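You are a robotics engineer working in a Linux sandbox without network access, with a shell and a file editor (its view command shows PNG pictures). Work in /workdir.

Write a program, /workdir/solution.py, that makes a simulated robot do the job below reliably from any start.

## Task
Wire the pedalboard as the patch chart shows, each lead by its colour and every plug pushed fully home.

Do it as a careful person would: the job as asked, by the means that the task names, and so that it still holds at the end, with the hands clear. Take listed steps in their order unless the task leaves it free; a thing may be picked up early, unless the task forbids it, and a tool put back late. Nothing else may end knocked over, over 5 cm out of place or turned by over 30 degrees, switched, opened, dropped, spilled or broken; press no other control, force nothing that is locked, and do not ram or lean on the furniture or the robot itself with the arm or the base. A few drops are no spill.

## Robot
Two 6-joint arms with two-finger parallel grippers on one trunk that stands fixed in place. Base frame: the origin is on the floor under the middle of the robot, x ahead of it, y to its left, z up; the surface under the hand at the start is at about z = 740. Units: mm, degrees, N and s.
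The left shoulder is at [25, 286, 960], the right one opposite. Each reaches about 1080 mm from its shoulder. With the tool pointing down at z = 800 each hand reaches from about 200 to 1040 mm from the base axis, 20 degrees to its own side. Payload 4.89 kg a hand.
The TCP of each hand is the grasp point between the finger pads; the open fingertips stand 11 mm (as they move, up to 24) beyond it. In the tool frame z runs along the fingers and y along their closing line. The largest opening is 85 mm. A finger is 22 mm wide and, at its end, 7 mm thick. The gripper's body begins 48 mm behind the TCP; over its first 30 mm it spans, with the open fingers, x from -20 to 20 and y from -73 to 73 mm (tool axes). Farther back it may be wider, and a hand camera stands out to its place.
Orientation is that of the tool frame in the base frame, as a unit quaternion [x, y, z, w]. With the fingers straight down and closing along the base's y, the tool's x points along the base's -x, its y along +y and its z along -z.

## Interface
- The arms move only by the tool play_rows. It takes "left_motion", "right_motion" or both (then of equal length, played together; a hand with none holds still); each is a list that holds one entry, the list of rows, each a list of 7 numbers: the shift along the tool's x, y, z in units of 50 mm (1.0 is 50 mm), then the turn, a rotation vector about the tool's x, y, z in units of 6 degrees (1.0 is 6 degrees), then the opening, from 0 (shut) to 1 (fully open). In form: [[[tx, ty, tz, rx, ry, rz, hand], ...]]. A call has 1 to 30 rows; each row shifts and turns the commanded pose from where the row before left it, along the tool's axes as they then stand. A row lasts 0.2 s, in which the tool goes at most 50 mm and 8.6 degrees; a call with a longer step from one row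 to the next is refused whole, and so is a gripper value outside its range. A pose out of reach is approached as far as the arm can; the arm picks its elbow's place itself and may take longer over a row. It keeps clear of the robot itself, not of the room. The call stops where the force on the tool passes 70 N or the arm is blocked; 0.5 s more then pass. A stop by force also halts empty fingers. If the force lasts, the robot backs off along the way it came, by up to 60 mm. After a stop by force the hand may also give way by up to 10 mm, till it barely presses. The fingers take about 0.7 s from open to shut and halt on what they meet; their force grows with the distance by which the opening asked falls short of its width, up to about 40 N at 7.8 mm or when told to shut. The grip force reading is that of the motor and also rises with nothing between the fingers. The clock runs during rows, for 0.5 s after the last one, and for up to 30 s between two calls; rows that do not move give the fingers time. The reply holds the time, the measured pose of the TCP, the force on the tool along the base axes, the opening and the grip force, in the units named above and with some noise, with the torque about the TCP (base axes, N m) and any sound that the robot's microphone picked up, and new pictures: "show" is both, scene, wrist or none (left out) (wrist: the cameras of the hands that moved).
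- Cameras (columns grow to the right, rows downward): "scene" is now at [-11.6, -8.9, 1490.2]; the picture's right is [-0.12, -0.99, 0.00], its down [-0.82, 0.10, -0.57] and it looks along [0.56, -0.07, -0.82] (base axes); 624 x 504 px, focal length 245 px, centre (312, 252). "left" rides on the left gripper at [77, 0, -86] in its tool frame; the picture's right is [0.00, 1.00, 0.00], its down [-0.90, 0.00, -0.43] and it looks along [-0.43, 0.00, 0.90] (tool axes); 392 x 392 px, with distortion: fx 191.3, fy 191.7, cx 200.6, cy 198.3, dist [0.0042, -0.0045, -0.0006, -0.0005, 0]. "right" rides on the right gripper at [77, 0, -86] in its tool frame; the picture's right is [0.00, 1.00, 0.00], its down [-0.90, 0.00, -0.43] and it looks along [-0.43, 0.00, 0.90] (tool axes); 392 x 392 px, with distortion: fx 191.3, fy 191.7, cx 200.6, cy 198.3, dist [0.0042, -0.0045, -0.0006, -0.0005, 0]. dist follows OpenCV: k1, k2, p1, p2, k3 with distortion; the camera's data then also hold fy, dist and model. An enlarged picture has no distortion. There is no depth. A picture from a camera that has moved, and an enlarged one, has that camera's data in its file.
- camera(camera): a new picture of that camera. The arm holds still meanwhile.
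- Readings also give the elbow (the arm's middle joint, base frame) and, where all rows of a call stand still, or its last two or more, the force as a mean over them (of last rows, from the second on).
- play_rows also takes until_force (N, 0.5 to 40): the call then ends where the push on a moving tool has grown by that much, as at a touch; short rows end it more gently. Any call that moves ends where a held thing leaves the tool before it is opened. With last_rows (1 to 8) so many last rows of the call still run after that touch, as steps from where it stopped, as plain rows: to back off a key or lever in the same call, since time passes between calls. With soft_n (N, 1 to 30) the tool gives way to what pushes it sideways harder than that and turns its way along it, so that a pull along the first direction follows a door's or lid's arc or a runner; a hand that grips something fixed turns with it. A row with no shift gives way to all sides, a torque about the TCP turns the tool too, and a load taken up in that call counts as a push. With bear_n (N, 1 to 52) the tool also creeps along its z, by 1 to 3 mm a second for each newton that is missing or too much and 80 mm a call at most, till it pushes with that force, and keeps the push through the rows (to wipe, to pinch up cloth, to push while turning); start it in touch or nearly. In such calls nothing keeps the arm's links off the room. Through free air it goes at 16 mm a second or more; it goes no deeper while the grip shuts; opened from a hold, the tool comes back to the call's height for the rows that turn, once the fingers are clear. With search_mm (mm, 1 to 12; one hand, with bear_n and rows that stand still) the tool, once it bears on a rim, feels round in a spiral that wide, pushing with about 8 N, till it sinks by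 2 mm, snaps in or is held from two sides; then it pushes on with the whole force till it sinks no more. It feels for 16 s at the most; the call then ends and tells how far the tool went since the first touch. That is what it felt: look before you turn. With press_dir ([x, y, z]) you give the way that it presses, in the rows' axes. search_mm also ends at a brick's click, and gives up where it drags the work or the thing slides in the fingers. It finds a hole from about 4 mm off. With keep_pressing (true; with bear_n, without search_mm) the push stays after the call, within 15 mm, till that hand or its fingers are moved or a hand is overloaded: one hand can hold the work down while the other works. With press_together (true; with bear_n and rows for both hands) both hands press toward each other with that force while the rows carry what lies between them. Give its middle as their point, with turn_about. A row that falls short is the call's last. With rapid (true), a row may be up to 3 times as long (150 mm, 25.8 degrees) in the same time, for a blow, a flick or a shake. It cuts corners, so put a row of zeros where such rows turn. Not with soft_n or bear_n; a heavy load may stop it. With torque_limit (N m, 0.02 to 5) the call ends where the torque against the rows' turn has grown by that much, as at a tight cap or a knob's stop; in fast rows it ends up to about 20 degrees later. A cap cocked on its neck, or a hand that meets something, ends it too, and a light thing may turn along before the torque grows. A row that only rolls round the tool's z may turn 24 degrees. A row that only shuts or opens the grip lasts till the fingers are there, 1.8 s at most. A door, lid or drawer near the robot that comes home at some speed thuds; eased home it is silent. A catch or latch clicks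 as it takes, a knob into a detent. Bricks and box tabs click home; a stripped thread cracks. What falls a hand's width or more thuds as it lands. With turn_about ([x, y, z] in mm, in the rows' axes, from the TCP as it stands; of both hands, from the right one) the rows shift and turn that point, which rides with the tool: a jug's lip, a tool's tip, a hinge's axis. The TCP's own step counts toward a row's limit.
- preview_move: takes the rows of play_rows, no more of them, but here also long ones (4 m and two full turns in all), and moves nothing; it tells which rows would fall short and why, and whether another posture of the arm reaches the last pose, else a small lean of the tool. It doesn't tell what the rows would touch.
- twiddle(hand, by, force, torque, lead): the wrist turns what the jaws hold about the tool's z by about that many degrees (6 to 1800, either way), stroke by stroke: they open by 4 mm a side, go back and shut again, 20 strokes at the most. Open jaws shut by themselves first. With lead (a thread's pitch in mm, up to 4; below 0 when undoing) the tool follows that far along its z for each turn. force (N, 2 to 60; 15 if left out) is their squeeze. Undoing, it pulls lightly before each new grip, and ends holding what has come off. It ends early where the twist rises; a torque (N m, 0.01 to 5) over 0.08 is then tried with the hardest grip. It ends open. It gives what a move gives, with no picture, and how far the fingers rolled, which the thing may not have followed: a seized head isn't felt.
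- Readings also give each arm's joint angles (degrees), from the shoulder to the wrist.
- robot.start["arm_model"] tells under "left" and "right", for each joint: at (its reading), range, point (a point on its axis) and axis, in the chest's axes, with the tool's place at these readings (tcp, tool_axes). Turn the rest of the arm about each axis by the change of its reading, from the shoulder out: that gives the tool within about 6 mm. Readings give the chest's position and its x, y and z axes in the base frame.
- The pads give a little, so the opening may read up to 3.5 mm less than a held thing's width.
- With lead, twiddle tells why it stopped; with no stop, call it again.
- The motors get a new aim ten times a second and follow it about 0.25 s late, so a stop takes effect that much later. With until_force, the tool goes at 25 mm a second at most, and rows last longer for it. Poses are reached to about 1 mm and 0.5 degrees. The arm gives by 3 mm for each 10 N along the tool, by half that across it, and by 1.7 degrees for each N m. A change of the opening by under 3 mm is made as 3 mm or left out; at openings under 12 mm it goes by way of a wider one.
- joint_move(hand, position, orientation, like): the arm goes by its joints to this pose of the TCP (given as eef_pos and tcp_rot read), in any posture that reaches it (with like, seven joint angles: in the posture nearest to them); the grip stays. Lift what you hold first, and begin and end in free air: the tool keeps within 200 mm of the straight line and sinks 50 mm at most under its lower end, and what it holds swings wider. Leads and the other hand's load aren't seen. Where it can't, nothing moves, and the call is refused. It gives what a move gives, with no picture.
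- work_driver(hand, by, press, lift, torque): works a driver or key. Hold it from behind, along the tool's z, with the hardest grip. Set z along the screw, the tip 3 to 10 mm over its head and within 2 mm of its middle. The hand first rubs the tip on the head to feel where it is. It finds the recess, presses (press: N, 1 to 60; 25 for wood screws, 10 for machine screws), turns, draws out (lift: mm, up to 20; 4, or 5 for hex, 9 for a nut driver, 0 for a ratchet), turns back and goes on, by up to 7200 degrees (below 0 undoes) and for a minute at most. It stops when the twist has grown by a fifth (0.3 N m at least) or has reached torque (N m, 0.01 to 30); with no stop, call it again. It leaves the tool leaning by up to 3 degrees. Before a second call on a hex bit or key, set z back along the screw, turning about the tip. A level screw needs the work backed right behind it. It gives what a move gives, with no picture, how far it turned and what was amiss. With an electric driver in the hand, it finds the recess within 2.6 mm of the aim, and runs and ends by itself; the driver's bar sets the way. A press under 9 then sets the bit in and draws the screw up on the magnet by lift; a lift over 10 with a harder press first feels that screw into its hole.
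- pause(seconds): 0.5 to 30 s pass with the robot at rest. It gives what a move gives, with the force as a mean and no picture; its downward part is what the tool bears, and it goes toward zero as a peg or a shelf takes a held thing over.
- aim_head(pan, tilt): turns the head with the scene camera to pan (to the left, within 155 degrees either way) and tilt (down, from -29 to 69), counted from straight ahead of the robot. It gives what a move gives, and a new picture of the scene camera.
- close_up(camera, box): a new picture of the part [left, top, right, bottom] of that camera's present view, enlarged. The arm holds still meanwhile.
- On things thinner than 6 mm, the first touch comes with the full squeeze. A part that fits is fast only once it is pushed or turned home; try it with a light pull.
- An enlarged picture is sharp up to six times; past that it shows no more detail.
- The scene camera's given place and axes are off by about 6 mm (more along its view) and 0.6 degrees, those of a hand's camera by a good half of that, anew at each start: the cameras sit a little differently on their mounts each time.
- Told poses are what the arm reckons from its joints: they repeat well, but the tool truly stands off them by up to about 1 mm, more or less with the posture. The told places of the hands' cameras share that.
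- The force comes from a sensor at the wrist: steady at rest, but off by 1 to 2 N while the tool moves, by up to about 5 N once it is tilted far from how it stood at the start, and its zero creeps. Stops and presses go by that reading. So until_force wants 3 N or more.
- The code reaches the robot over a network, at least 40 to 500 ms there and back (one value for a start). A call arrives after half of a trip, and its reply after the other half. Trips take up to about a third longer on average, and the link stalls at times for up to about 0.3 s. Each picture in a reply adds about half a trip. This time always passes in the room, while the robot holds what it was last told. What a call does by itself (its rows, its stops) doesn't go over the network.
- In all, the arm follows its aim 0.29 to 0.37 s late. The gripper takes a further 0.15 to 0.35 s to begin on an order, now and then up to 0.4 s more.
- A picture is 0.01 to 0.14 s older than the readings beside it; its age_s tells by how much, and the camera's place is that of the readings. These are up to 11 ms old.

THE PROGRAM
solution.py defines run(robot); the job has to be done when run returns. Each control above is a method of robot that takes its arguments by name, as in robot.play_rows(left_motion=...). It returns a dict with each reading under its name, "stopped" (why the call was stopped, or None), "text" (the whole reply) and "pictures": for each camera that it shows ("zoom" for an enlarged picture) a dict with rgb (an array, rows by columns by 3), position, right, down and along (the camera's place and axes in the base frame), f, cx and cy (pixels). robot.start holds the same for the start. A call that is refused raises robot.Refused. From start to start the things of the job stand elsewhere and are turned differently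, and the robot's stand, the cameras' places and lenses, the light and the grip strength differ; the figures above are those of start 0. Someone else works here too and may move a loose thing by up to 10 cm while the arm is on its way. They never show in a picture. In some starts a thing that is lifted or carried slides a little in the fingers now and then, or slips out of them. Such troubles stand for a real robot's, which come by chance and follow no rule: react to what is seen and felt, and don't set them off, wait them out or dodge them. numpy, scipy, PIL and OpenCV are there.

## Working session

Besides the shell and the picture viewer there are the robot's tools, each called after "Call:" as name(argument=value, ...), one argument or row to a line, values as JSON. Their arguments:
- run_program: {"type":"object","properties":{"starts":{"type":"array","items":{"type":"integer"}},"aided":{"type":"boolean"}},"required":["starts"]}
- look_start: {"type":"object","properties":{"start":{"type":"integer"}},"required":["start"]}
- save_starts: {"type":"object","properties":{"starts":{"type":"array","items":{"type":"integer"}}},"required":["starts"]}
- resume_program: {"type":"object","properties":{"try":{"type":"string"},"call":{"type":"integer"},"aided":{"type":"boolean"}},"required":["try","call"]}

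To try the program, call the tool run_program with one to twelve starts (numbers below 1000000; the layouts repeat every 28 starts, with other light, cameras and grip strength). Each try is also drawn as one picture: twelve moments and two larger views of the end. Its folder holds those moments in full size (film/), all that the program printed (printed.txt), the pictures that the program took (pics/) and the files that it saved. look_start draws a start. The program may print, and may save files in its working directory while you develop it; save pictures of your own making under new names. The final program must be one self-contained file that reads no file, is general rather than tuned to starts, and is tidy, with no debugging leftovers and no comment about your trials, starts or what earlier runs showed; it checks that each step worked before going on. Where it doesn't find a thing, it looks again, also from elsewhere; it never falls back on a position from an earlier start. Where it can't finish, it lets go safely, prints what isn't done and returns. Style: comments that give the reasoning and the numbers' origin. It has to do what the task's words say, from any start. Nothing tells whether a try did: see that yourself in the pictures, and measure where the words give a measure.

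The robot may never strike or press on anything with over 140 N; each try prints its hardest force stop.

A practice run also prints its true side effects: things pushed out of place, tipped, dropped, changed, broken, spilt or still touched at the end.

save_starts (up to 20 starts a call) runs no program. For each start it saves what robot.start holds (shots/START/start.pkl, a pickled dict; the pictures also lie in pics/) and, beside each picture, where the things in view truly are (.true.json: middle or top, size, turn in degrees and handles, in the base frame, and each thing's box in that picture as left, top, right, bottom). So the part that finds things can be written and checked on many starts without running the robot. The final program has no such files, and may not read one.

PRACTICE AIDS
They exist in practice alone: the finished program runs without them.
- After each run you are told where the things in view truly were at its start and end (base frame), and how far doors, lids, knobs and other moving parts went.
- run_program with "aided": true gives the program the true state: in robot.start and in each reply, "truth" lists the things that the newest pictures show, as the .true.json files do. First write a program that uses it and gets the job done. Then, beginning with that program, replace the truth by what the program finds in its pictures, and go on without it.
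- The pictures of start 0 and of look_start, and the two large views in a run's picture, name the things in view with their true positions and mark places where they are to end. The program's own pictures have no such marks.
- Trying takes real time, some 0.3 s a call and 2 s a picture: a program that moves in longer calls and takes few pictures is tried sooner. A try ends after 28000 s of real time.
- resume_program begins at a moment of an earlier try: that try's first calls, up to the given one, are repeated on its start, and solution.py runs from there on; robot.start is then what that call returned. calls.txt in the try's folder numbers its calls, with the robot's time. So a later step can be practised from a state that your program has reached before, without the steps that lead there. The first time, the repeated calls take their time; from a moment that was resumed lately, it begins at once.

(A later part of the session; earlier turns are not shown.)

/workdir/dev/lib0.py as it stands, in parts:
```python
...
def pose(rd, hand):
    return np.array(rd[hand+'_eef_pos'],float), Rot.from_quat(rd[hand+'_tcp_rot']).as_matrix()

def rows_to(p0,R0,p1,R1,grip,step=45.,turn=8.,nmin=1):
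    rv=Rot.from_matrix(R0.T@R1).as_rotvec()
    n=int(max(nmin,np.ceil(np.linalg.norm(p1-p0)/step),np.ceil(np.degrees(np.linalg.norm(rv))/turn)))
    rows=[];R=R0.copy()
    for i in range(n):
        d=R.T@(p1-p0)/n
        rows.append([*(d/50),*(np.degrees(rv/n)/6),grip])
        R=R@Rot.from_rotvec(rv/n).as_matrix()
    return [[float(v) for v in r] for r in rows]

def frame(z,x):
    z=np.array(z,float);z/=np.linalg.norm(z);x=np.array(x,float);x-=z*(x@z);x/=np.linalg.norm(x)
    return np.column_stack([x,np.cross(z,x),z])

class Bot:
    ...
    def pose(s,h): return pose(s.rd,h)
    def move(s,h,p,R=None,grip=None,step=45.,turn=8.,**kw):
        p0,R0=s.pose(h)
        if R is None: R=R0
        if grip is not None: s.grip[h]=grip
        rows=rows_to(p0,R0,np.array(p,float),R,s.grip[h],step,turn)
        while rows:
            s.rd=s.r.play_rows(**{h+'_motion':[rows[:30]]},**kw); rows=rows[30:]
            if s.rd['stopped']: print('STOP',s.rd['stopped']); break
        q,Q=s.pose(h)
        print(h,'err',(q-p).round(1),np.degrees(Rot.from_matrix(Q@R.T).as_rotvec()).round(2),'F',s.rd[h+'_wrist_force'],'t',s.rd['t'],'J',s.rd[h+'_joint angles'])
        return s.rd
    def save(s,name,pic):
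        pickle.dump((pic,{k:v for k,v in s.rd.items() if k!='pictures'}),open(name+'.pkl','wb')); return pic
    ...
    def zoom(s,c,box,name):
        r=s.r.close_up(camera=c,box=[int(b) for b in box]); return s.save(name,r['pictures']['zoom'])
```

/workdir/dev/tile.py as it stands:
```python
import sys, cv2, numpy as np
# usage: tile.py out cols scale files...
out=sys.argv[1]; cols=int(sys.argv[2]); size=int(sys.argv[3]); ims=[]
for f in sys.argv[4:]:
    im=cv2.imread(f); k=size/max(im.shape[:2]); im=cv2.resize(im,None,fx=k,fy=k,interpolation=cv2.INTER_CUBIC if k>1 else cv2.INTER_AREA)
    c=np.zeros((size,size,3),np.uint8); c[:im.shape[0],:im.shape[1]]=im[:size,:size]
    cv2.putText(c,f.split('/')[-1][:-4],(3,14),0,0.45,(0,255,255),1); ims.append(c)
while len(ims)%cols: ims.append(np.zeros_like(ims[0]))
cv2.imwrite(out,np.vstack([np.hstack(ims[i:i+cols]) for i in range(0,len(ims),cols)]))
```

View /workdir/dev/t.png

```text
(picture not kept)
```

```bash
cd /workdir; ls runs; cat > dev/geo.py <<'E'
import pickle, numpy as np, cv2, sys
from scipy.spatial.transform import Rotation as Rot
from scipy.optimize import least_squares
d='runs/005_start0/'
c=np.array([788.,84,740]); a=np.radians(-46); u=np.array([np.cos(a),np.sin(a),0]); v=np.array([-np.sin(a),np.cos(a),0]); w=np.array([0,0,1.])
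B=np.column_stack([u,v,w])
def holes(rgb):
    g=cv2.GaussianBlur(rgb.max(2).astype(np.float32),(0,0),0.6)
    out=[]
    mn=rgb.astype(np.float32).min(2)
    n,lab,st,cen=cv2.connectedComponentsWithStats((g<55).astype(np.uint8))
    for i in range(1,n):
        x,y,ww,hh,ar=st[i]
        if 8<ar<200 and ar>0.6*ww*hh and 0.5<ww/hh<2:
            m=(lab==i).astype(np.uint8)
            ring=cv2.dilate(m,np.ones((7,7)))-cv2.dilate(m,np.ones((3,3)))
            if np.percentile(mn[ring>0],20)>45: out.append((cen[i],ww,hh))
    return out
V=[]
for k in range(10):
    p,rd=pickle.load(open(d+f'z{k}.pkl','rb'))
    R=np.column_stack([p['right'],p['down'],p['along']])
    T=Rot.from_quat(rd['right_tcp_rot']).as_matrix()
    print(k,'cam in tool',(T.T@(p['position']-rd['right_eef_pos'])).round(2), p['f'],p['cx'],p['cy'])
    hs=holes(p['rgb']); L=[]
    for h,ww,hh in hs:
        r=R@np.array([(h[0]-p['cx'])/p['f'],(h[1]-p['cy'])/p['f'],1]); 
        t=(-50-(p['position']-c)@v)/(r@v); X=B.T@(p['position']+t*r-c)
        if 20<X[2]<60: L.append((h,X)); print('   ',h.round(1),ww,hh,X.round(1))
    V.append((p,R,L))
pickle.dump(V,open('dev/V.pkl','wb'))
E
python3 dev/geo.py
```

```text
002_start1
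004_start0
005_start0
0 cam in tool [ 76.19  -1.08 -85.52] 283.5 196.5 160.3
    [128.1 236.8] 5 3 [ 82.6 -50.   21.6]
    [181.  236.6] 5 3 [ 20.  -50.   20.9]
    [216.  236.6] 5 3 [-21.6 -50.   20.6]
    [268.9 236.8] 5 3 [-84.4 -50.   20.6]
    [345.  250.6] 11 6 [-164.1  -50.    42.8]
1 cam in tool [ 76.74  -0.67 -85.39] 283.5 196.5 160.3
    [232.8 232. ] 7 7 [-174.3  -50.    35.9]
    [275.3 231.7] 7 6 [-215.4  -50.    35.7]
    [ 19.9 233.3] 7 6 [ 31.1 -50.   36.8]
    [126.1 232.6] 7 6 [-71.3 -50.   36.4]
    [168.9 232.4] 7 6 [-112.5  -50.    36.2]
2 cam in tool [ 76.58  -0.69 -85.6 ] 283.5 196.5 160.3
    [282.7 233.6] 7 6 [-82.8 -50.   35.8]
    [389.2 232.5] 5 6 [-185.6  -50.    35.1]
    [  3.2 235.7] 7 6 [184.9 -50.   37.1]
    [110.8 235. ] 7 7 [ 82.1 -50.   36.7]
    [175.5 234.4] 6 6 [ 20.2 -50.   36.3]
    [218.3 234.2] 7 6 [-20.9 -50.   36.3]
3 cam in tool [ 76.24  -0.67 -85.51] 283.5 196.5 160.3
    [119.8 235.1] 7 6 [214.4 -50.   36.3]
    [162.7 234.8] 7 7 [173.2 -50.   35.8]
    [227.  234.7] 7 6 [111.4 -50.   35.5]
    [269.9 234.6] 7 6 [ 70.1 -50.   35.4]
    [377.2 234.3] 7 6 [-33.4 -50.   34.8]
4 cam in tool [ 76.53  -0.81 -85.53] 283.5 196.5 160.3
    [ 15.  235.8] 11 8 [ 76.1 -50.   34.8]
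    [139.1 269.2] 7 7 [-27.3 -50.   34.2]
    [199.  285.6] 5 6 [-89.6 -50.   34.2]
    [234.  294.8] 5 7 [-131.   -50.    33.7]
5 cam in tool [ 7.568e+01 -5.000e-02 -8.567e+01] 283.5 196.5 160.3
    [381.2 235.3] 11 8 [-77.8 -50.   33.4]
    [255.7 269.7] 8 8 [ 26.1 -50.   33.6]
    [195.4 286.1] 6 7 [ 88.4 -50.   33.6]
    [159.9 296.1] 5 7 [130.  -50.   33.9]
    [112.6 309.3] 4 7 [192.1 -50.   34.3]
6 cam in tool [ 76.06  -0.9  -85.84] 283.5 196.5 160.3
    [230.5 356.8] 12 12 [-21.6 -50.   33.1]
    [ 69.5 357.8] 14 13 [ 83.6 -50.   33.3]
    [166.2 357.3] 12 12 [ 20.6 -50.   33.3]
7 cam in tool [ 76.43  -0.42 -85.58] 283.5 196.5 160.3
    [ 74.8 358.7] 13 12 [-69.2 -50.   33.7]
    [139.3 358.5] 12 12 [-111.2  -50.    33.5]
    [236.  358.6] 11 12 [-174.1  -50.    33.4]
    [300.8 358.6] 11 12 [-216.3  -50.    33.4]
8 cam in tool [ 76.14  -0.89 -85.64] 283.5 196.5 160.3
    [ 98.4 356.9] 12 12 [214.8 -50.   33.3]
    [162.6 356.6] 12 12 [172.7 -50.   33.1]
    [259.  356.4] 11 12 [109.5 -50.   33. ]
9 cam in tool [ 77.09  -0.9  -85.03] 283.5 196.5 160.3
    [348.4 217.4] 10 10 [-125.2  -50.    42.5]
    [ 45.1 217.9] 9 9 [124.3 -50.   43.6]
    [171.7 217.7] 9 9 [ 20.4 -50.   43.2]
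    [222.3 217.7] 9 9 [-21.1 -50.   43. ]
```

```bash
cd /workdir; cat > dev/geo2.py <<'E'
import pickle, numpy as np
from scipy.spatial.transform import Rotation as Rot
from scipy.optimize import least_squares
V=pickle.load(open('dev/V.pkl','rb'))
c=np.array([788.,84,740]); a=np.radians(-46); u=np.array([np.cos(a),np.sin(a),0]); v=np.array([-np.sin(a),np.cos(a),0]); w=np.array([0,0,1.])
B=np.column_stack([u,v,w])
J=np.array([[uu+s,-60,42] for uu in (-190,-95,0,95,190) for s in (-20,20)],float)
def proj(p,R,X,m):
    Y=Rot.from_rotvec(m[3:6]).as_matrix().T@(R.T@(X-p['position'])-m[:3])
    return np.array([p['cx']+p['f']*Y[0]/Y[2],p['cy']+p['f']*Y[1]/Y[2]])
obs=[]
for p,R,L in V:
    for h,X in L:
        e=[np.linalg.norm(proj(p,R,c+B@j,np.zeros(6))-h) for j in J]
        if min(e)<12 and 8<h[0]<384: obs.append((p,R,int(np.argmin(e)),h))
print(len(obs))
for free in (0,1):
    def res(x):
        m=x[30:]*free
        return np.r_[np.concatenate([proj(p,R,c+B@x[3*j:3*j+3],m)-h for p,R,j,h in obs]),x[30:33]/4*0.3,x[33:]/0.007*0.3]
    s=least_squares(res,np.r_[J.ravel(),np.zeros(6)],loss='soft_l1',f_scale=0.5)
    print(s.x[:30].reshape(10,3).round(2),s.x[30:33].round(2),np.degrees(s.x[33:]).round(2),np.sqrt(np.mean(s.fun**2)))
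E
python3 dev/geo2.py
```

```text
42
[[-208.29  -73.45   46.68]
 [-176.43  -33.29   24.42]
 [-114.9   -70.24   45.17]
 [ -76.63  -70.01   45.02]
 [ -19.15  -71.53   45.8 ]
 [  18.44  -71.48   45.97]
 [  75.21  -70.25   45.18]
 [ 113.8   -71.06   45.43]
 [ 170.31  -71.4    45.62]
 [ 205.72  -78.12   49.35]] [0. 0. 0.] [0. 0. 0.] 0.7209371061372487
[[-210.58  -69.94   42.73]
 [-176.73  -34.46   23.42]
 [-114.92  -71.48   43.41]
 [ -76.79  -71.83   43.61]
 [ -19.67  -72.12   43.68]
 [  18.34  -71.91   43.58]
 [  75.35  -72.41   43.8 ]
 [ 113.28  -72.25   43.61]
 [ 170.27  -72.74   43.88]
 [ 208.4   -72.37   43.66]] [ 1.27 -3.49 -0.73] [-0.16 -0.13  0.31] 0.3311060829890495
```

```bash
cd /workdir; cat > dev/geo3.py <<'E'
import pickle, numpy as np, cv2
from scipy.spatial.transform import Rotation as Rot
c=np.array([788.,84,740]); a=np.radians(-46); u=np.array([np.cos(a),np.sin(a),0]); v=np.array([-np.sin(a),np.cos(a),0]); w=np.array([0,0,1.])
m=np.r_[1.27,-3.49,-0.73,np.radians([-0.16,-0.13,0.31])]
def rect(k,o,ex,ey,nx,ny,s):
    p,rd=pickle.load(open(f'runs/005_start0/z{k}.pkl','rb'))
    R=np.column_stack([p['right'],p['down'],p['along']]); P=p['position']+R@m[:3]; R=R@Rot.from_rotvec(m[3:]).as_matrix()
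    gx,gy=np.meshgrid(np.arange(-nx*s,nx*s)/s,np.arange(-ny*s,ny*s)/s)
    Y=(o+gx[...,None]*ex+gy[...,None]*ey-P)@R
    im=cv2.remap(p['rgb'],(p['cx']+p['f']*Y[...,0]/Y[...,2]).astype('f4'),(p['cy']+p['f']*Y[...,1]/Y[...,2]).astype('f4'),cv2.INTER_CUBIC)
    for i in range(-nx//10*10,nx+1,10): cv2.line(im,((i+nx)*s,0),((i+nx)*s,12 if i else 30),(255,255,0),1)
    for i in range(-ny//10*10,ny+1,10): cv2.line(im,(0,(i+ny)*s),(12 if i else 30,(i+ny)*s),(255,255,0),1)
    return im
def d(y): return np.array([np.cos(np.radians(y)),np.sin(np.radians(y)),0])
A=rect(6,np.array([594,-15,747.]),d(24),d(-66),50,15,8)
Bm=rect(8,np.array([718,-108,747.]),d(78),d(-12),50,15,8)
C=rect(9,c-72*v+43.6*w,u,-w,50,45,8)
cv2.imwrite('dev/t.png',np.hstack([np.vstack([A,Bm,A*0]),C])[:,:,::-1])
E
python3 dev/geo3.py
```

```text
(no output)
```

View /workdir/dev/t.png

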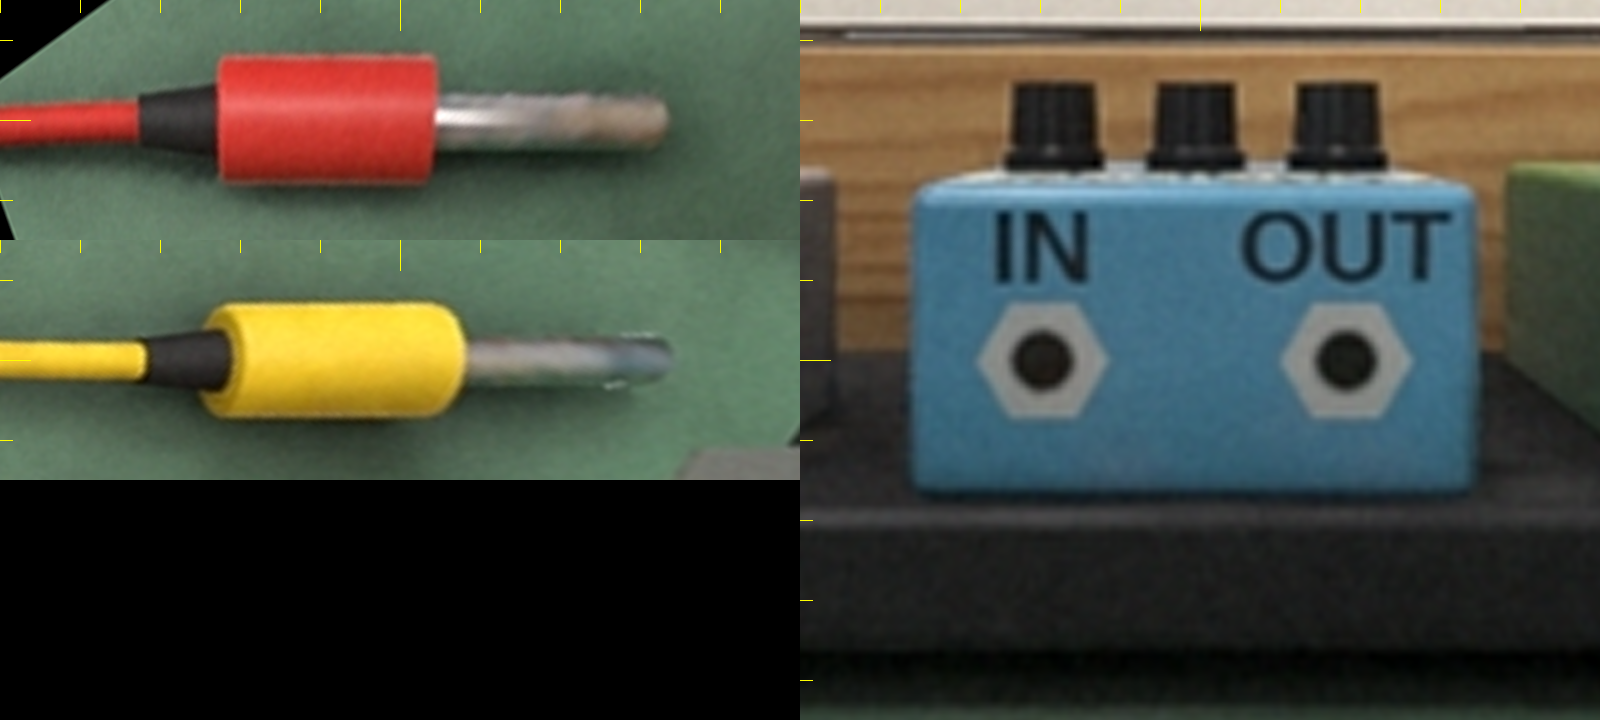

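```bash
cd /workdir; python3 - <<'E'
s=open('dev/lib0.py').read()
s=s.replace("s.n=0\n","s.n=0; s.cmd={h:pose(robot.start,h) for h in ('left','right')}\n")
s=s.replace("p0,R0=s.pose(h)\n        if R","p0,R0=s.cmd[h]\n        if R")
s=s.replace("        q,Q=s.pose(h)\n","        q,Q=s.pose(h)\n        s.cmd[h]=(q,Q) if s.rd['stopped'] else (np.array(p,float),R)\n")
s=s.replace("'J',s.rd[h+'_joint angles'])","'M',s.rd[h+'_moment'],'gap',s.rd[h+'_finger_gap'],s.rd[h+'_grasp_force'], extra(s.rd))")
s=s.replace("def rows_to","def extra(rd): return [l for l in rd['text'].split('\\n') if not l.startswith(('left','right','chest','head','t:'))]\n\ndef rows_to")
s=s.replace("step=45.,turn=8.,**kw):","step=45.,turn=8.,nmin=1,**kw):").replace("s.grip[h],step,turn)","s.grip[h],step,turn,nmin)")
open('dev/lib0.py','w').write(s)
E
cat dev/lib0.py > solution.py; cat >> solution.py <<'E'
def run(robot):
    b=Bot(robot)
    c=np.array([788.,84,740]); a=np.radians(-46); u=np.array([np.cos(a),np.sin(a),0]); v=np.array([-np.sin(a),np.cos(a),0]); w=np.array([0,0,1.])
    b.move('left',[450,500,1050])
    h='right'
    R=frame(-w,-v)
    b.move(h,c-v*120+w*100,R,grip=0.17)
    b.move(h,c-v*120+w*32)
    b.move(h,c-v*120+w*15,until_force=3,step=2); print('touch',b.pose(h)[0])
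    b.move(h,c-v*120+w*70,grip=0.4)
    d=np.array([np.cos(np.radians(37)),np.sin(np.radians(37)),0]); P=np.array([669,-14,740.])-11*d
    Q=frame(-w,-d)
    b.move(h,P+w*60,Q)
    b.move(h,P+w*25,step=15)
    b.zoom(h,[130,220,270,360],'g0')
    b.move(h,P+w*25,grip=0,nmin=5)
    b.zoom(h,[130,220,270,360],'g1')
    b.move(h,P+w*70,step=15)
    J=c-19.67*u-72.1*v+43.6*w
    b.move(h,J-v*(44+10)+w*18,R,step=20)
    b.zoom(h,[130,220,270,360],'g2')
    b.zoom(h,[167,260,233,326],'g3')
    for s in (4,0,-3,-6,-10,-15,-20,-24,-27,-29,-31,-33,-35):
        b.move(h,J-v*(44+s)+w*18,R,step=3)
        print('   s',s,'depth',round((b.pose(h)[0]-J)@v+44,1),'Fv',round(np.dot(b.rd[h+'_wrist_force'],v),1),'Fu',round(np.dot(b.rd[h+'_wrist_force'],u),1))
        if s in (-3,-27,-35): b.zoom(h,[130,220,270,360],f'i{-s}')
        if np.linalg.norm(b.rd[h+'_wrist_force'])>35: break
    p=b.pose(h)[0]
    b.move(h,p-v*2,grip=0.35,nmin=4)
    b.move(h,p+w*50-v*30)
    b.zoom(h,[98,140,294,336],'e')
    print(b.rd.get('truth'), robot.camera(camera=h)['truth'])
E
```

```text
(no output)
```

Call:
run_program(
  starts=[0],
  aided=true,
)

```text
start 0: the program ran to its end; ended at 37 s after 34 calls; force stops 0; side effects: none; picture: runs/006_start0/film.png
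truly, at the start (base frame, mm): red patch lead middle [476.0, -45.0, 745.0]; red patch plug middle [574.0, 25.0, 747.0], turned -61.0 degrees; red patch plug middle [594.0, -15.0, 747.0], turned -66.0 degrees; yellow patch lead middle [712.0, -229.0, 745.0]; yellow patch plug middle [718.0, -108.0, 747.0], turned -12.0 degrees; yellow patch plug middle [764.0, -120.0, 747.0], turned -16.0 degrees; blue patch lead middle [475.0, -1.0, 743.0]; blue patch plug middle [508.0, 116.0, 747.0], turned -27.0 degrees; blue patch plug middle [551.0, 94.0, 747.0], turned -27.0 degrees; white patch lead middle [756.0, -285.0, 744.0]; white patch plug middle [830.0, -191.0, 747.0], turned -51.0 degrees; white patch plug middle [864.0, -226.0, 747.0], turned -50.0 degrees; orange patch lead middle [589.0, -105.0, 743.0]; orange patch plug middle [669.0, -14.0, 747.0], turned -53.0 degrees; orange patch plug middle [698.0, -53.0, 747.0], turned -53.0 degrees; pedalboard middle [788.0, 84.0, 780.0], turned -46.0 degrees
truly, at the end (base frame, mm): red patch lead middle [476.0, -45.0, 745.0]; red patch plug middle [574.0, 25.0, 747.0], turned -61.0 degrees; red patch plug middle [594.0, -15.0, 747.0], turned -66.0 degrees; yellow patch lead middle [712.0, -229.0, 745.0]; yellow patch plug middle [718.0, -108.0, 747.0], turned -12.0 degrees; yellow patch plug middle [764.0, -120.0, 747.0], turned -16.0 degrees; blue patch lead middle [475.0, -1.0, 743.0]; blue patch plug middle [508.0, 116.0, 747.0], turned -27.0 degrees; blue patch plug middle [551.0, 94.0, 747.0], turned -27.0 degrees; white patch lead middle [756.0, -285.0, 744.0]; white patch plug middle [830.0, -191.0, 747.0], turned -51.0 degrees; white patch plug middle [864.0, -226.0, 747.0], turned -50.0 degrees; orange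 patch lead middle [623.0, -46.0, 756.0]; orange patch plug middle [720.0, 45.0, 784.0], turned -46.0 degrees; orange patch plug middle [739.0, -52.0, 747.0], turned -72.0 degrees; pedalboard middle [788.0, 84.0, 780.0], turned -46.0 degrees
e': [476.0, -45.0, 745.0], 'corners': [[403.0, -57.0, 746.0], [416.0, -89.0, 743.0], [566.0, -28.0, 747.0], [547.0, 9.0, 748.0]], 'top_z': 748.0}, {'name': 'red patch plug', 'centre': [574.0, 25.0, 747.0], 'size': [14.0, 14.0, 66.0], 'yaw': -61.0, 'tilt': 88, 'foot_top_z': [738.0, 756.0]}, {'name': 'red patch plug', 'centre': [594.0, -15.0, 747.0], 'size': [14.0, 14.0, 66.0], 'yaw': -66.0, 'tilt': 90, 'foot_top_z': [739.0, 755.0]}, {'name': 'yellow patch lead', 'centre': [712.0, -229.0, 745.0], 'corners': [[711.0, -139.0, 747.0], [678.0, -292.0, 749.0], [713.0, -302.0, 745.0], [755.0, -150.0, 747.0]], 'top_z': 749.0}, {'name': 'yellow patch plug', 'centre': [718.0, -108.0, 747.0], 'size': [14.0, 14.0, 66.0], 'yaw': -12.0, 'tilt': 90, 'foot_top_z': [739.0, 755.0]}, {'name': 'yellow patch plug', 'centre': [764.0, -120.0, 747.0], 'size': [14.0, 14.0, 66.0], 'yaw': -16.0, 'tilt': 90, 'foot_top_z': [739.0, 755.0]}, {'name': 'blue patch lead', 'centre': [475.0, -1.0, 743.0], 'corners': [[494.0, 88.0, 747.0], [427.0, -55.0, 742.0], [460.0, -70.0, 742.0], [537.0, 66.0, 747.0]], 'top_z': 747.0}, {'name': 'blue patch plug', 'centre': [508.0, 116.0, 747.0], 'size': [14.0, 14.0, 66.0], 'yaw': -27.0, 'tilt': 90, 'foot_top_z': [740.0, 754.0]}, {'name': 'blue patch plug', 'centre': [551.0, 94.0, 747.0], 'size': [14.0, 14.0, 66.0], 'yaw': -27.0, 'tilt': 90, 'foot_top_z': [740.0, 754.0]}, {'name': 'white patch lead', 'centre': [756.0, -285.0, 744.0], 'corners': [[689.0, -317.0, 743.0], [711.0, -342.0, 742.0], [840.0, -246.0, 747.0], [806.0, -211.0, 747.0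]], 'top_z': 747.0}, {'name': 'white patch plug', 'centre': [830.0, -191.0, 747.0], 'size': [14.0, 14.0, 66.0], 'yaw': -51.0, 'tilt': 90, 'foot_top_z': [740.0, 754.0]}, {'name': 'white patch plug', 'centre': [864.0, -226.0, 747.0], 'size': [14.0, 14.0, 66.0], 'yaw': -50.0, 'tilt': 90, 'foot_top_z': [740.0, 754.0]}, {'name': 'orange patch lead', 'centre': [623.0, -46.0, 756.0], 'corners': [[552.0, -47.0, 752.0], [564.0, -81.0, 743.0], [710.0, -62.0, 747.0], [698.0, 24.0, 784.0]], 'top_z': 784.0}, {'name': 'orange patch plug', 'centre': [720.0, 45.0, 784.0], 'size': [14.0, 14.0, 66.0], 'yaw': -46.0, 'tilt': 90, 'foot_top_z': [776.0, 793.0]}, {'name': 'orange patch plug', 'centre': [739.0, -52.0, 747.0], 'size': [14.0, 14.0, 66.0], 'yaw': -72.0, 'tilt': 90, 'foot_top_z': [738.0, 756.0]}, {'name': 'pedalboard', 'centre': [788.0, 84.0, 780.0], 'size': [490.0, 150.0, 80.0], 'yaw': -46.0, 'tilt': 0, 'foot_top_z': [740.0, 820.0]}]
```

```bash
cd /workdir; d=$(ls -d runs/* | tail -1); echo $d; cat $d/printed.txt | cut -c1-250; python3 dev/tile.py dev/t.png 4 392 $d/pics/*zoom.png
```

```text
runs/006_start0
left err [-1.5 -0.4 -0.9] [-0.23 -0.11 -0.  ] F [0.3, -0.9, -0.2] t 2.8 M [0.14, 0.02, 0.0] gap 85.2 0.0 []
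right err [ 0.   0.9 -0.4] [0.13 0.3  0.05] F [-0.5, 0.7, 0.0] t 5.5 M [-0.09, -0.09, 0.01] gap 14.4 0.0 []
right err [-0.2  0.6  0.4] [ 0.04 -0.11 -0.06] F [0.2, 0.3, 0.1] t 6.7 M [-0.03, 0.0, 0.01] gap 14.4 0.0 []
STOP stopped in row 3 (right hand): the force on the tool changed by as much as was asked; the commanded pose now lies on the row's line, as far along as the tool got
right err [-0.2  0.6 17. ] [ 0.04 -0.11 -0.06] F [0.5, 0.6, 0.6] t 8.0 M [-0.05, 0.03, 0.01] gap 14.4 0.0 ["stopped in row 3 (right hand): the force on the tool changed by as much as was asked; the commanded pose now lies on the row's line, as far al
touch [701.5   1.2 772. ]
right err [ 0.1 -0.1  0. ] [ 0.15 -0.06  0.  ] F [-0.3, -0.1, 0.4] t 9.7 M [0.01, -0.03, 0.0] gap 34.4 0.0 []
right err [ 0.2 -0.4 -0.2] [ 0.18 -0.18  0.09] F [0.2, 0.2, 0.6] t 10.9 M [-0.03, 0.04, 0.0] gap 34.4 0.0 []
right err [ 0.1 -0.7  0.1] [ 0.04 -0.11  0.2 ] F [0.2, 0.5, 0.5] t 12.3 M [-0.07, 0.03, 0.01] gap 34.4 0.0 []
right err [ 0.1 -0.7  0.1] [ 0.04 -0.11  0.2 ] F [0.1, 0.6, 0.7] t 14.9 M [-0.08, 0.01, 0.01] gap 14.0 39.3 []
right err [ 0.1 -0.8 -0.1] [ 0.04 -0.11  0.2 ] F [0.0, 0.2, 0.0] t 16.6 M [-0.03, 0.0, 0.0] gap 14.0 39.6 []
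right err [ 0.1 -0.5 -0.4] [-0.04  0.11  0.16] F [-0.1, -0.5, -0.1] t 17.8 M [0.07, -0.02, 0.0] gap 13.6 39.9 []
right err [-0.  -0.5 -0.2] [-0.04  0.11  0.16] F [0.4, 0.0, 0.3] t 19.4 M [-0.01, 0.05, 0.0] gap 13.6 39.9 []
   s 4 depth -4.4 Fv 0.3 Fu 0.3
right err [-0.4 -0.4 -0.1] [-0.04  0.11  0.16] F [-0.2, 0.4, 0.2] t 20.6 M [-0.06, -0.04, 0.0] gap 13.6 39.7 []
   s 0 depth -0.6 Fv 0.1 Fu -0.4
right err [-0.9 -0.3 -0.1] [0.11 0.04 0.41] F [-2.7, 0.0, 1.5] t 21.6 M [0.07, 0.05, 0.1] gap 13.6 39.8 []
   s -3 depth 2.2 Fv -1.9 Fu -1.9
right err [-0.2  0.1  0.1] [0.06 0.15 0.52] F [-2.5, 1.3, 0.0] t 23.1 M [0.07, 0.14, 0.12] gap 13.6 40.1 []
   s -6 depth 5.9 Fv -0.9 Fu -2.7
right err [-0.7 -0.4  0.1] [0.02 0.26 0.52] F [-4.7, 0.3, 1.0] t 24.2 M [0.01, 0.03, 0.13] gap 13.6 39.7 []
   s -10 depth 9.2 Fv -3.2 Fu -3.5
right err [-1.  -0.3 -0.2] [0.02 0.26 0.52] F [-4.6, 0.6, 0.6] t 25.5 M [0.01, 0.06, 0.15] gap 13.6 39.3 []
   s -15 depth 14.1 Fv -2.9 Fu -3.6
right err [-1.9 -1.1  0.1] [-0.17  0.42  0.52] F [-9.4, -3.6, 1.5] t 26.7 M [-0.11, 0.04, 0.11] gap 13.6 39.5 []
   s -20 depth 17.9 Fv -9.3 Fu -3.9
right err [-3.8 -3.2  0.3] [-0.21  0.53  0.41] F [-13.8, -8.9, 4.0] t 27.9 M [-0.04, 0.02, 0.08] gap 13.6 39.3 []
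   s -24 depth 19.1 Fv -16.1 Fu -3.2
right err [-2.4 -1.8  0. ] [-0.17  0.42  0.41] F [-9.8, -4.8, 2.3] t 29.1 M [0.03, 0.06, 0.1] gap 13.6 41.0 []
   s -27 depth 24.0 Fv -10.4 Fu -3.4
right err [-2.1 -1.4  0. ] [-0.17  0.42  0.41] F [-9.6, -4.5, 2.4] t 30.3 M [-0.01, 0.1, 0.08] gap 13.6 39.7 []
   s -29 depth 26.5 Fv -10.0 Fu -3.4
right err [-2.2 -1.5  0.1] [-0.17  0.42  0.41] F [-8.1, -4.9, 2.2] t 31.3 M [-0.06, 0.04, 0.05] gap 13.6 39.9 ['heard: snap']
   s -31 depth 28.3 Fv -9.2 Fu -2.1
right err [-3.2 -2.2  0.2] [-0.17  0.43  0.31] F [-11.4, -6.7, 3.2] t 32.3 M [-0.08, 0.04, 0.04] gap 13.6 39.9 []
   s -33 depth 29.2 Fv -12.9 Fu -3.1
right err [-4.5 -3.5  0.2] [-0.26  0.64  0.31] F [-16.7, -11.8, 4.4] t 33.4 M [-0.08, 0.04, 0.04] gap 13.6 39.8 []
   s -35 depth 29.3 Fv -20.2 Fu -3.1
right err [ 0.1 -0.2 -0.5] [ 0.15 -0.06  0.31] F [0.0, 0.6, -0.1] t 35.2 M [-0.09, 0.0, 0.01] gap 29.2 0.1 []
right err [ 0.6 -0.8 -1.3] [ 0.15 -0.06  0.31] F [-0.1, 0.1, 0.3] t 36.4 M [-0.02, -0.01, -0.02] gap 29.2 0.1 []
[{'name': 'red patch lead', 'centre': [476.0, -45.0, 745.0], 'corners': [[403.0, -57.0, 746.0], [416.0, -89.0, 743.0], [566.0, -28.0, 747.0], [547.0, 9.0, 748.0]], 'top_z': 748.0}, {'name': 'red patch plug', 'centre': [574.0, 25.0, 747.0], 'size': [1
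```

View /workdir/dev/t.png

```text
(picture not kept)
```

```bash
cd /workdir; cat dev/lib0.py > solution.py; cat >> solution.py <<'E'
def run(robot):
    b=Bot(robot)
    c=np.array([788.,84,740]); a=np.radians(-46); u=np.array([np.cos(a),np.sin(a),0]); v=np.array([-np.sin(a),np.cos(a),0]); w=np.array([0,0,1.])
    b.move('left',[450,500,1050])
    robot.aim_head(pan=0,tilt=48)
    h='right'
    R=frame(-w,-v)
    b.move(h,c-v*120+w*100-u*270,R,grip=0.17)
    b.move(h,c-v*120+w*32-u*270)
    b.move(h,c-v*120+w*15-u*270,until_force=4,step=1); print('touch',b.pose(h)[0])
    b.move(h,c-v*120+w*100-u*270,grip=0.4)
    def jack(uu): return c+(uu-0.8)*u+(-72-uu*0.003)*v+43.6*w
    done=[]
    def look(name):
        b.move(h,c-v*230+w*260,R,grip=1)
        r=robot.camera(camera=h); b.save(name,r['pictures'][h]); return r['truth']
    k=0
    for col,us in (('yellow',(171,114)),('orange',(-171,-76)),('red',(76,-114)),('blue',(209,-19)),('white',(-209,19))):
        for n,uu in enumerate(us):
            T=look(f'v{k}'); k+=1
            pl=[np.array(t['centre']) for t in T if t['name']==col+' patch plug' and t['centre'][2]<775]
            cs=np.array([t['corners'] for t in T if t['name']==col+' patch lead'][0])
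            print(col,[(t['centre'],t['tilt']) for t in T if t['name']==col+' patch plug'])
            if not pl: continue
            P=max(pl,key=lambda p:(p@u)*np.sign(uu-us[1-n]))
            e=min(cs,key=lambda q:abs(np.linalg.norm(q-P)-33)); d=P-e; d[2]=0; d/=np.linalg.norm(d)
            G=P-11*d; G[2]=740; Q=frame(-w,-d)
            b.move(h,G+w*80,Q,grip=0.36)
            b.move(h,G+w*25,step=15)
            b.move(h,G+w*25,grip=0,nmin=4)
            b.move(h,G+w*130,step=20)
            J=jack(uu)
            b.move(h,J-v*(44+60)+w*86,R,step=25)
            robot.close_up(camera='scene',box=[230,190,400,330])
            b.move(h,J-v*(44+8)+w*18,R,step=20)
            b.move(h,J-v*(44-5)+w*18,R,step=3)
            b.move(h,J-v*(44-35)+w*18,R,step=4)
            p=b.pose(h)[0]
            b.move(h,p,grip=0.33,nmin=4)
            b.move(h,p+w*60)
    look('end')
E
```

```text
(no output)
```

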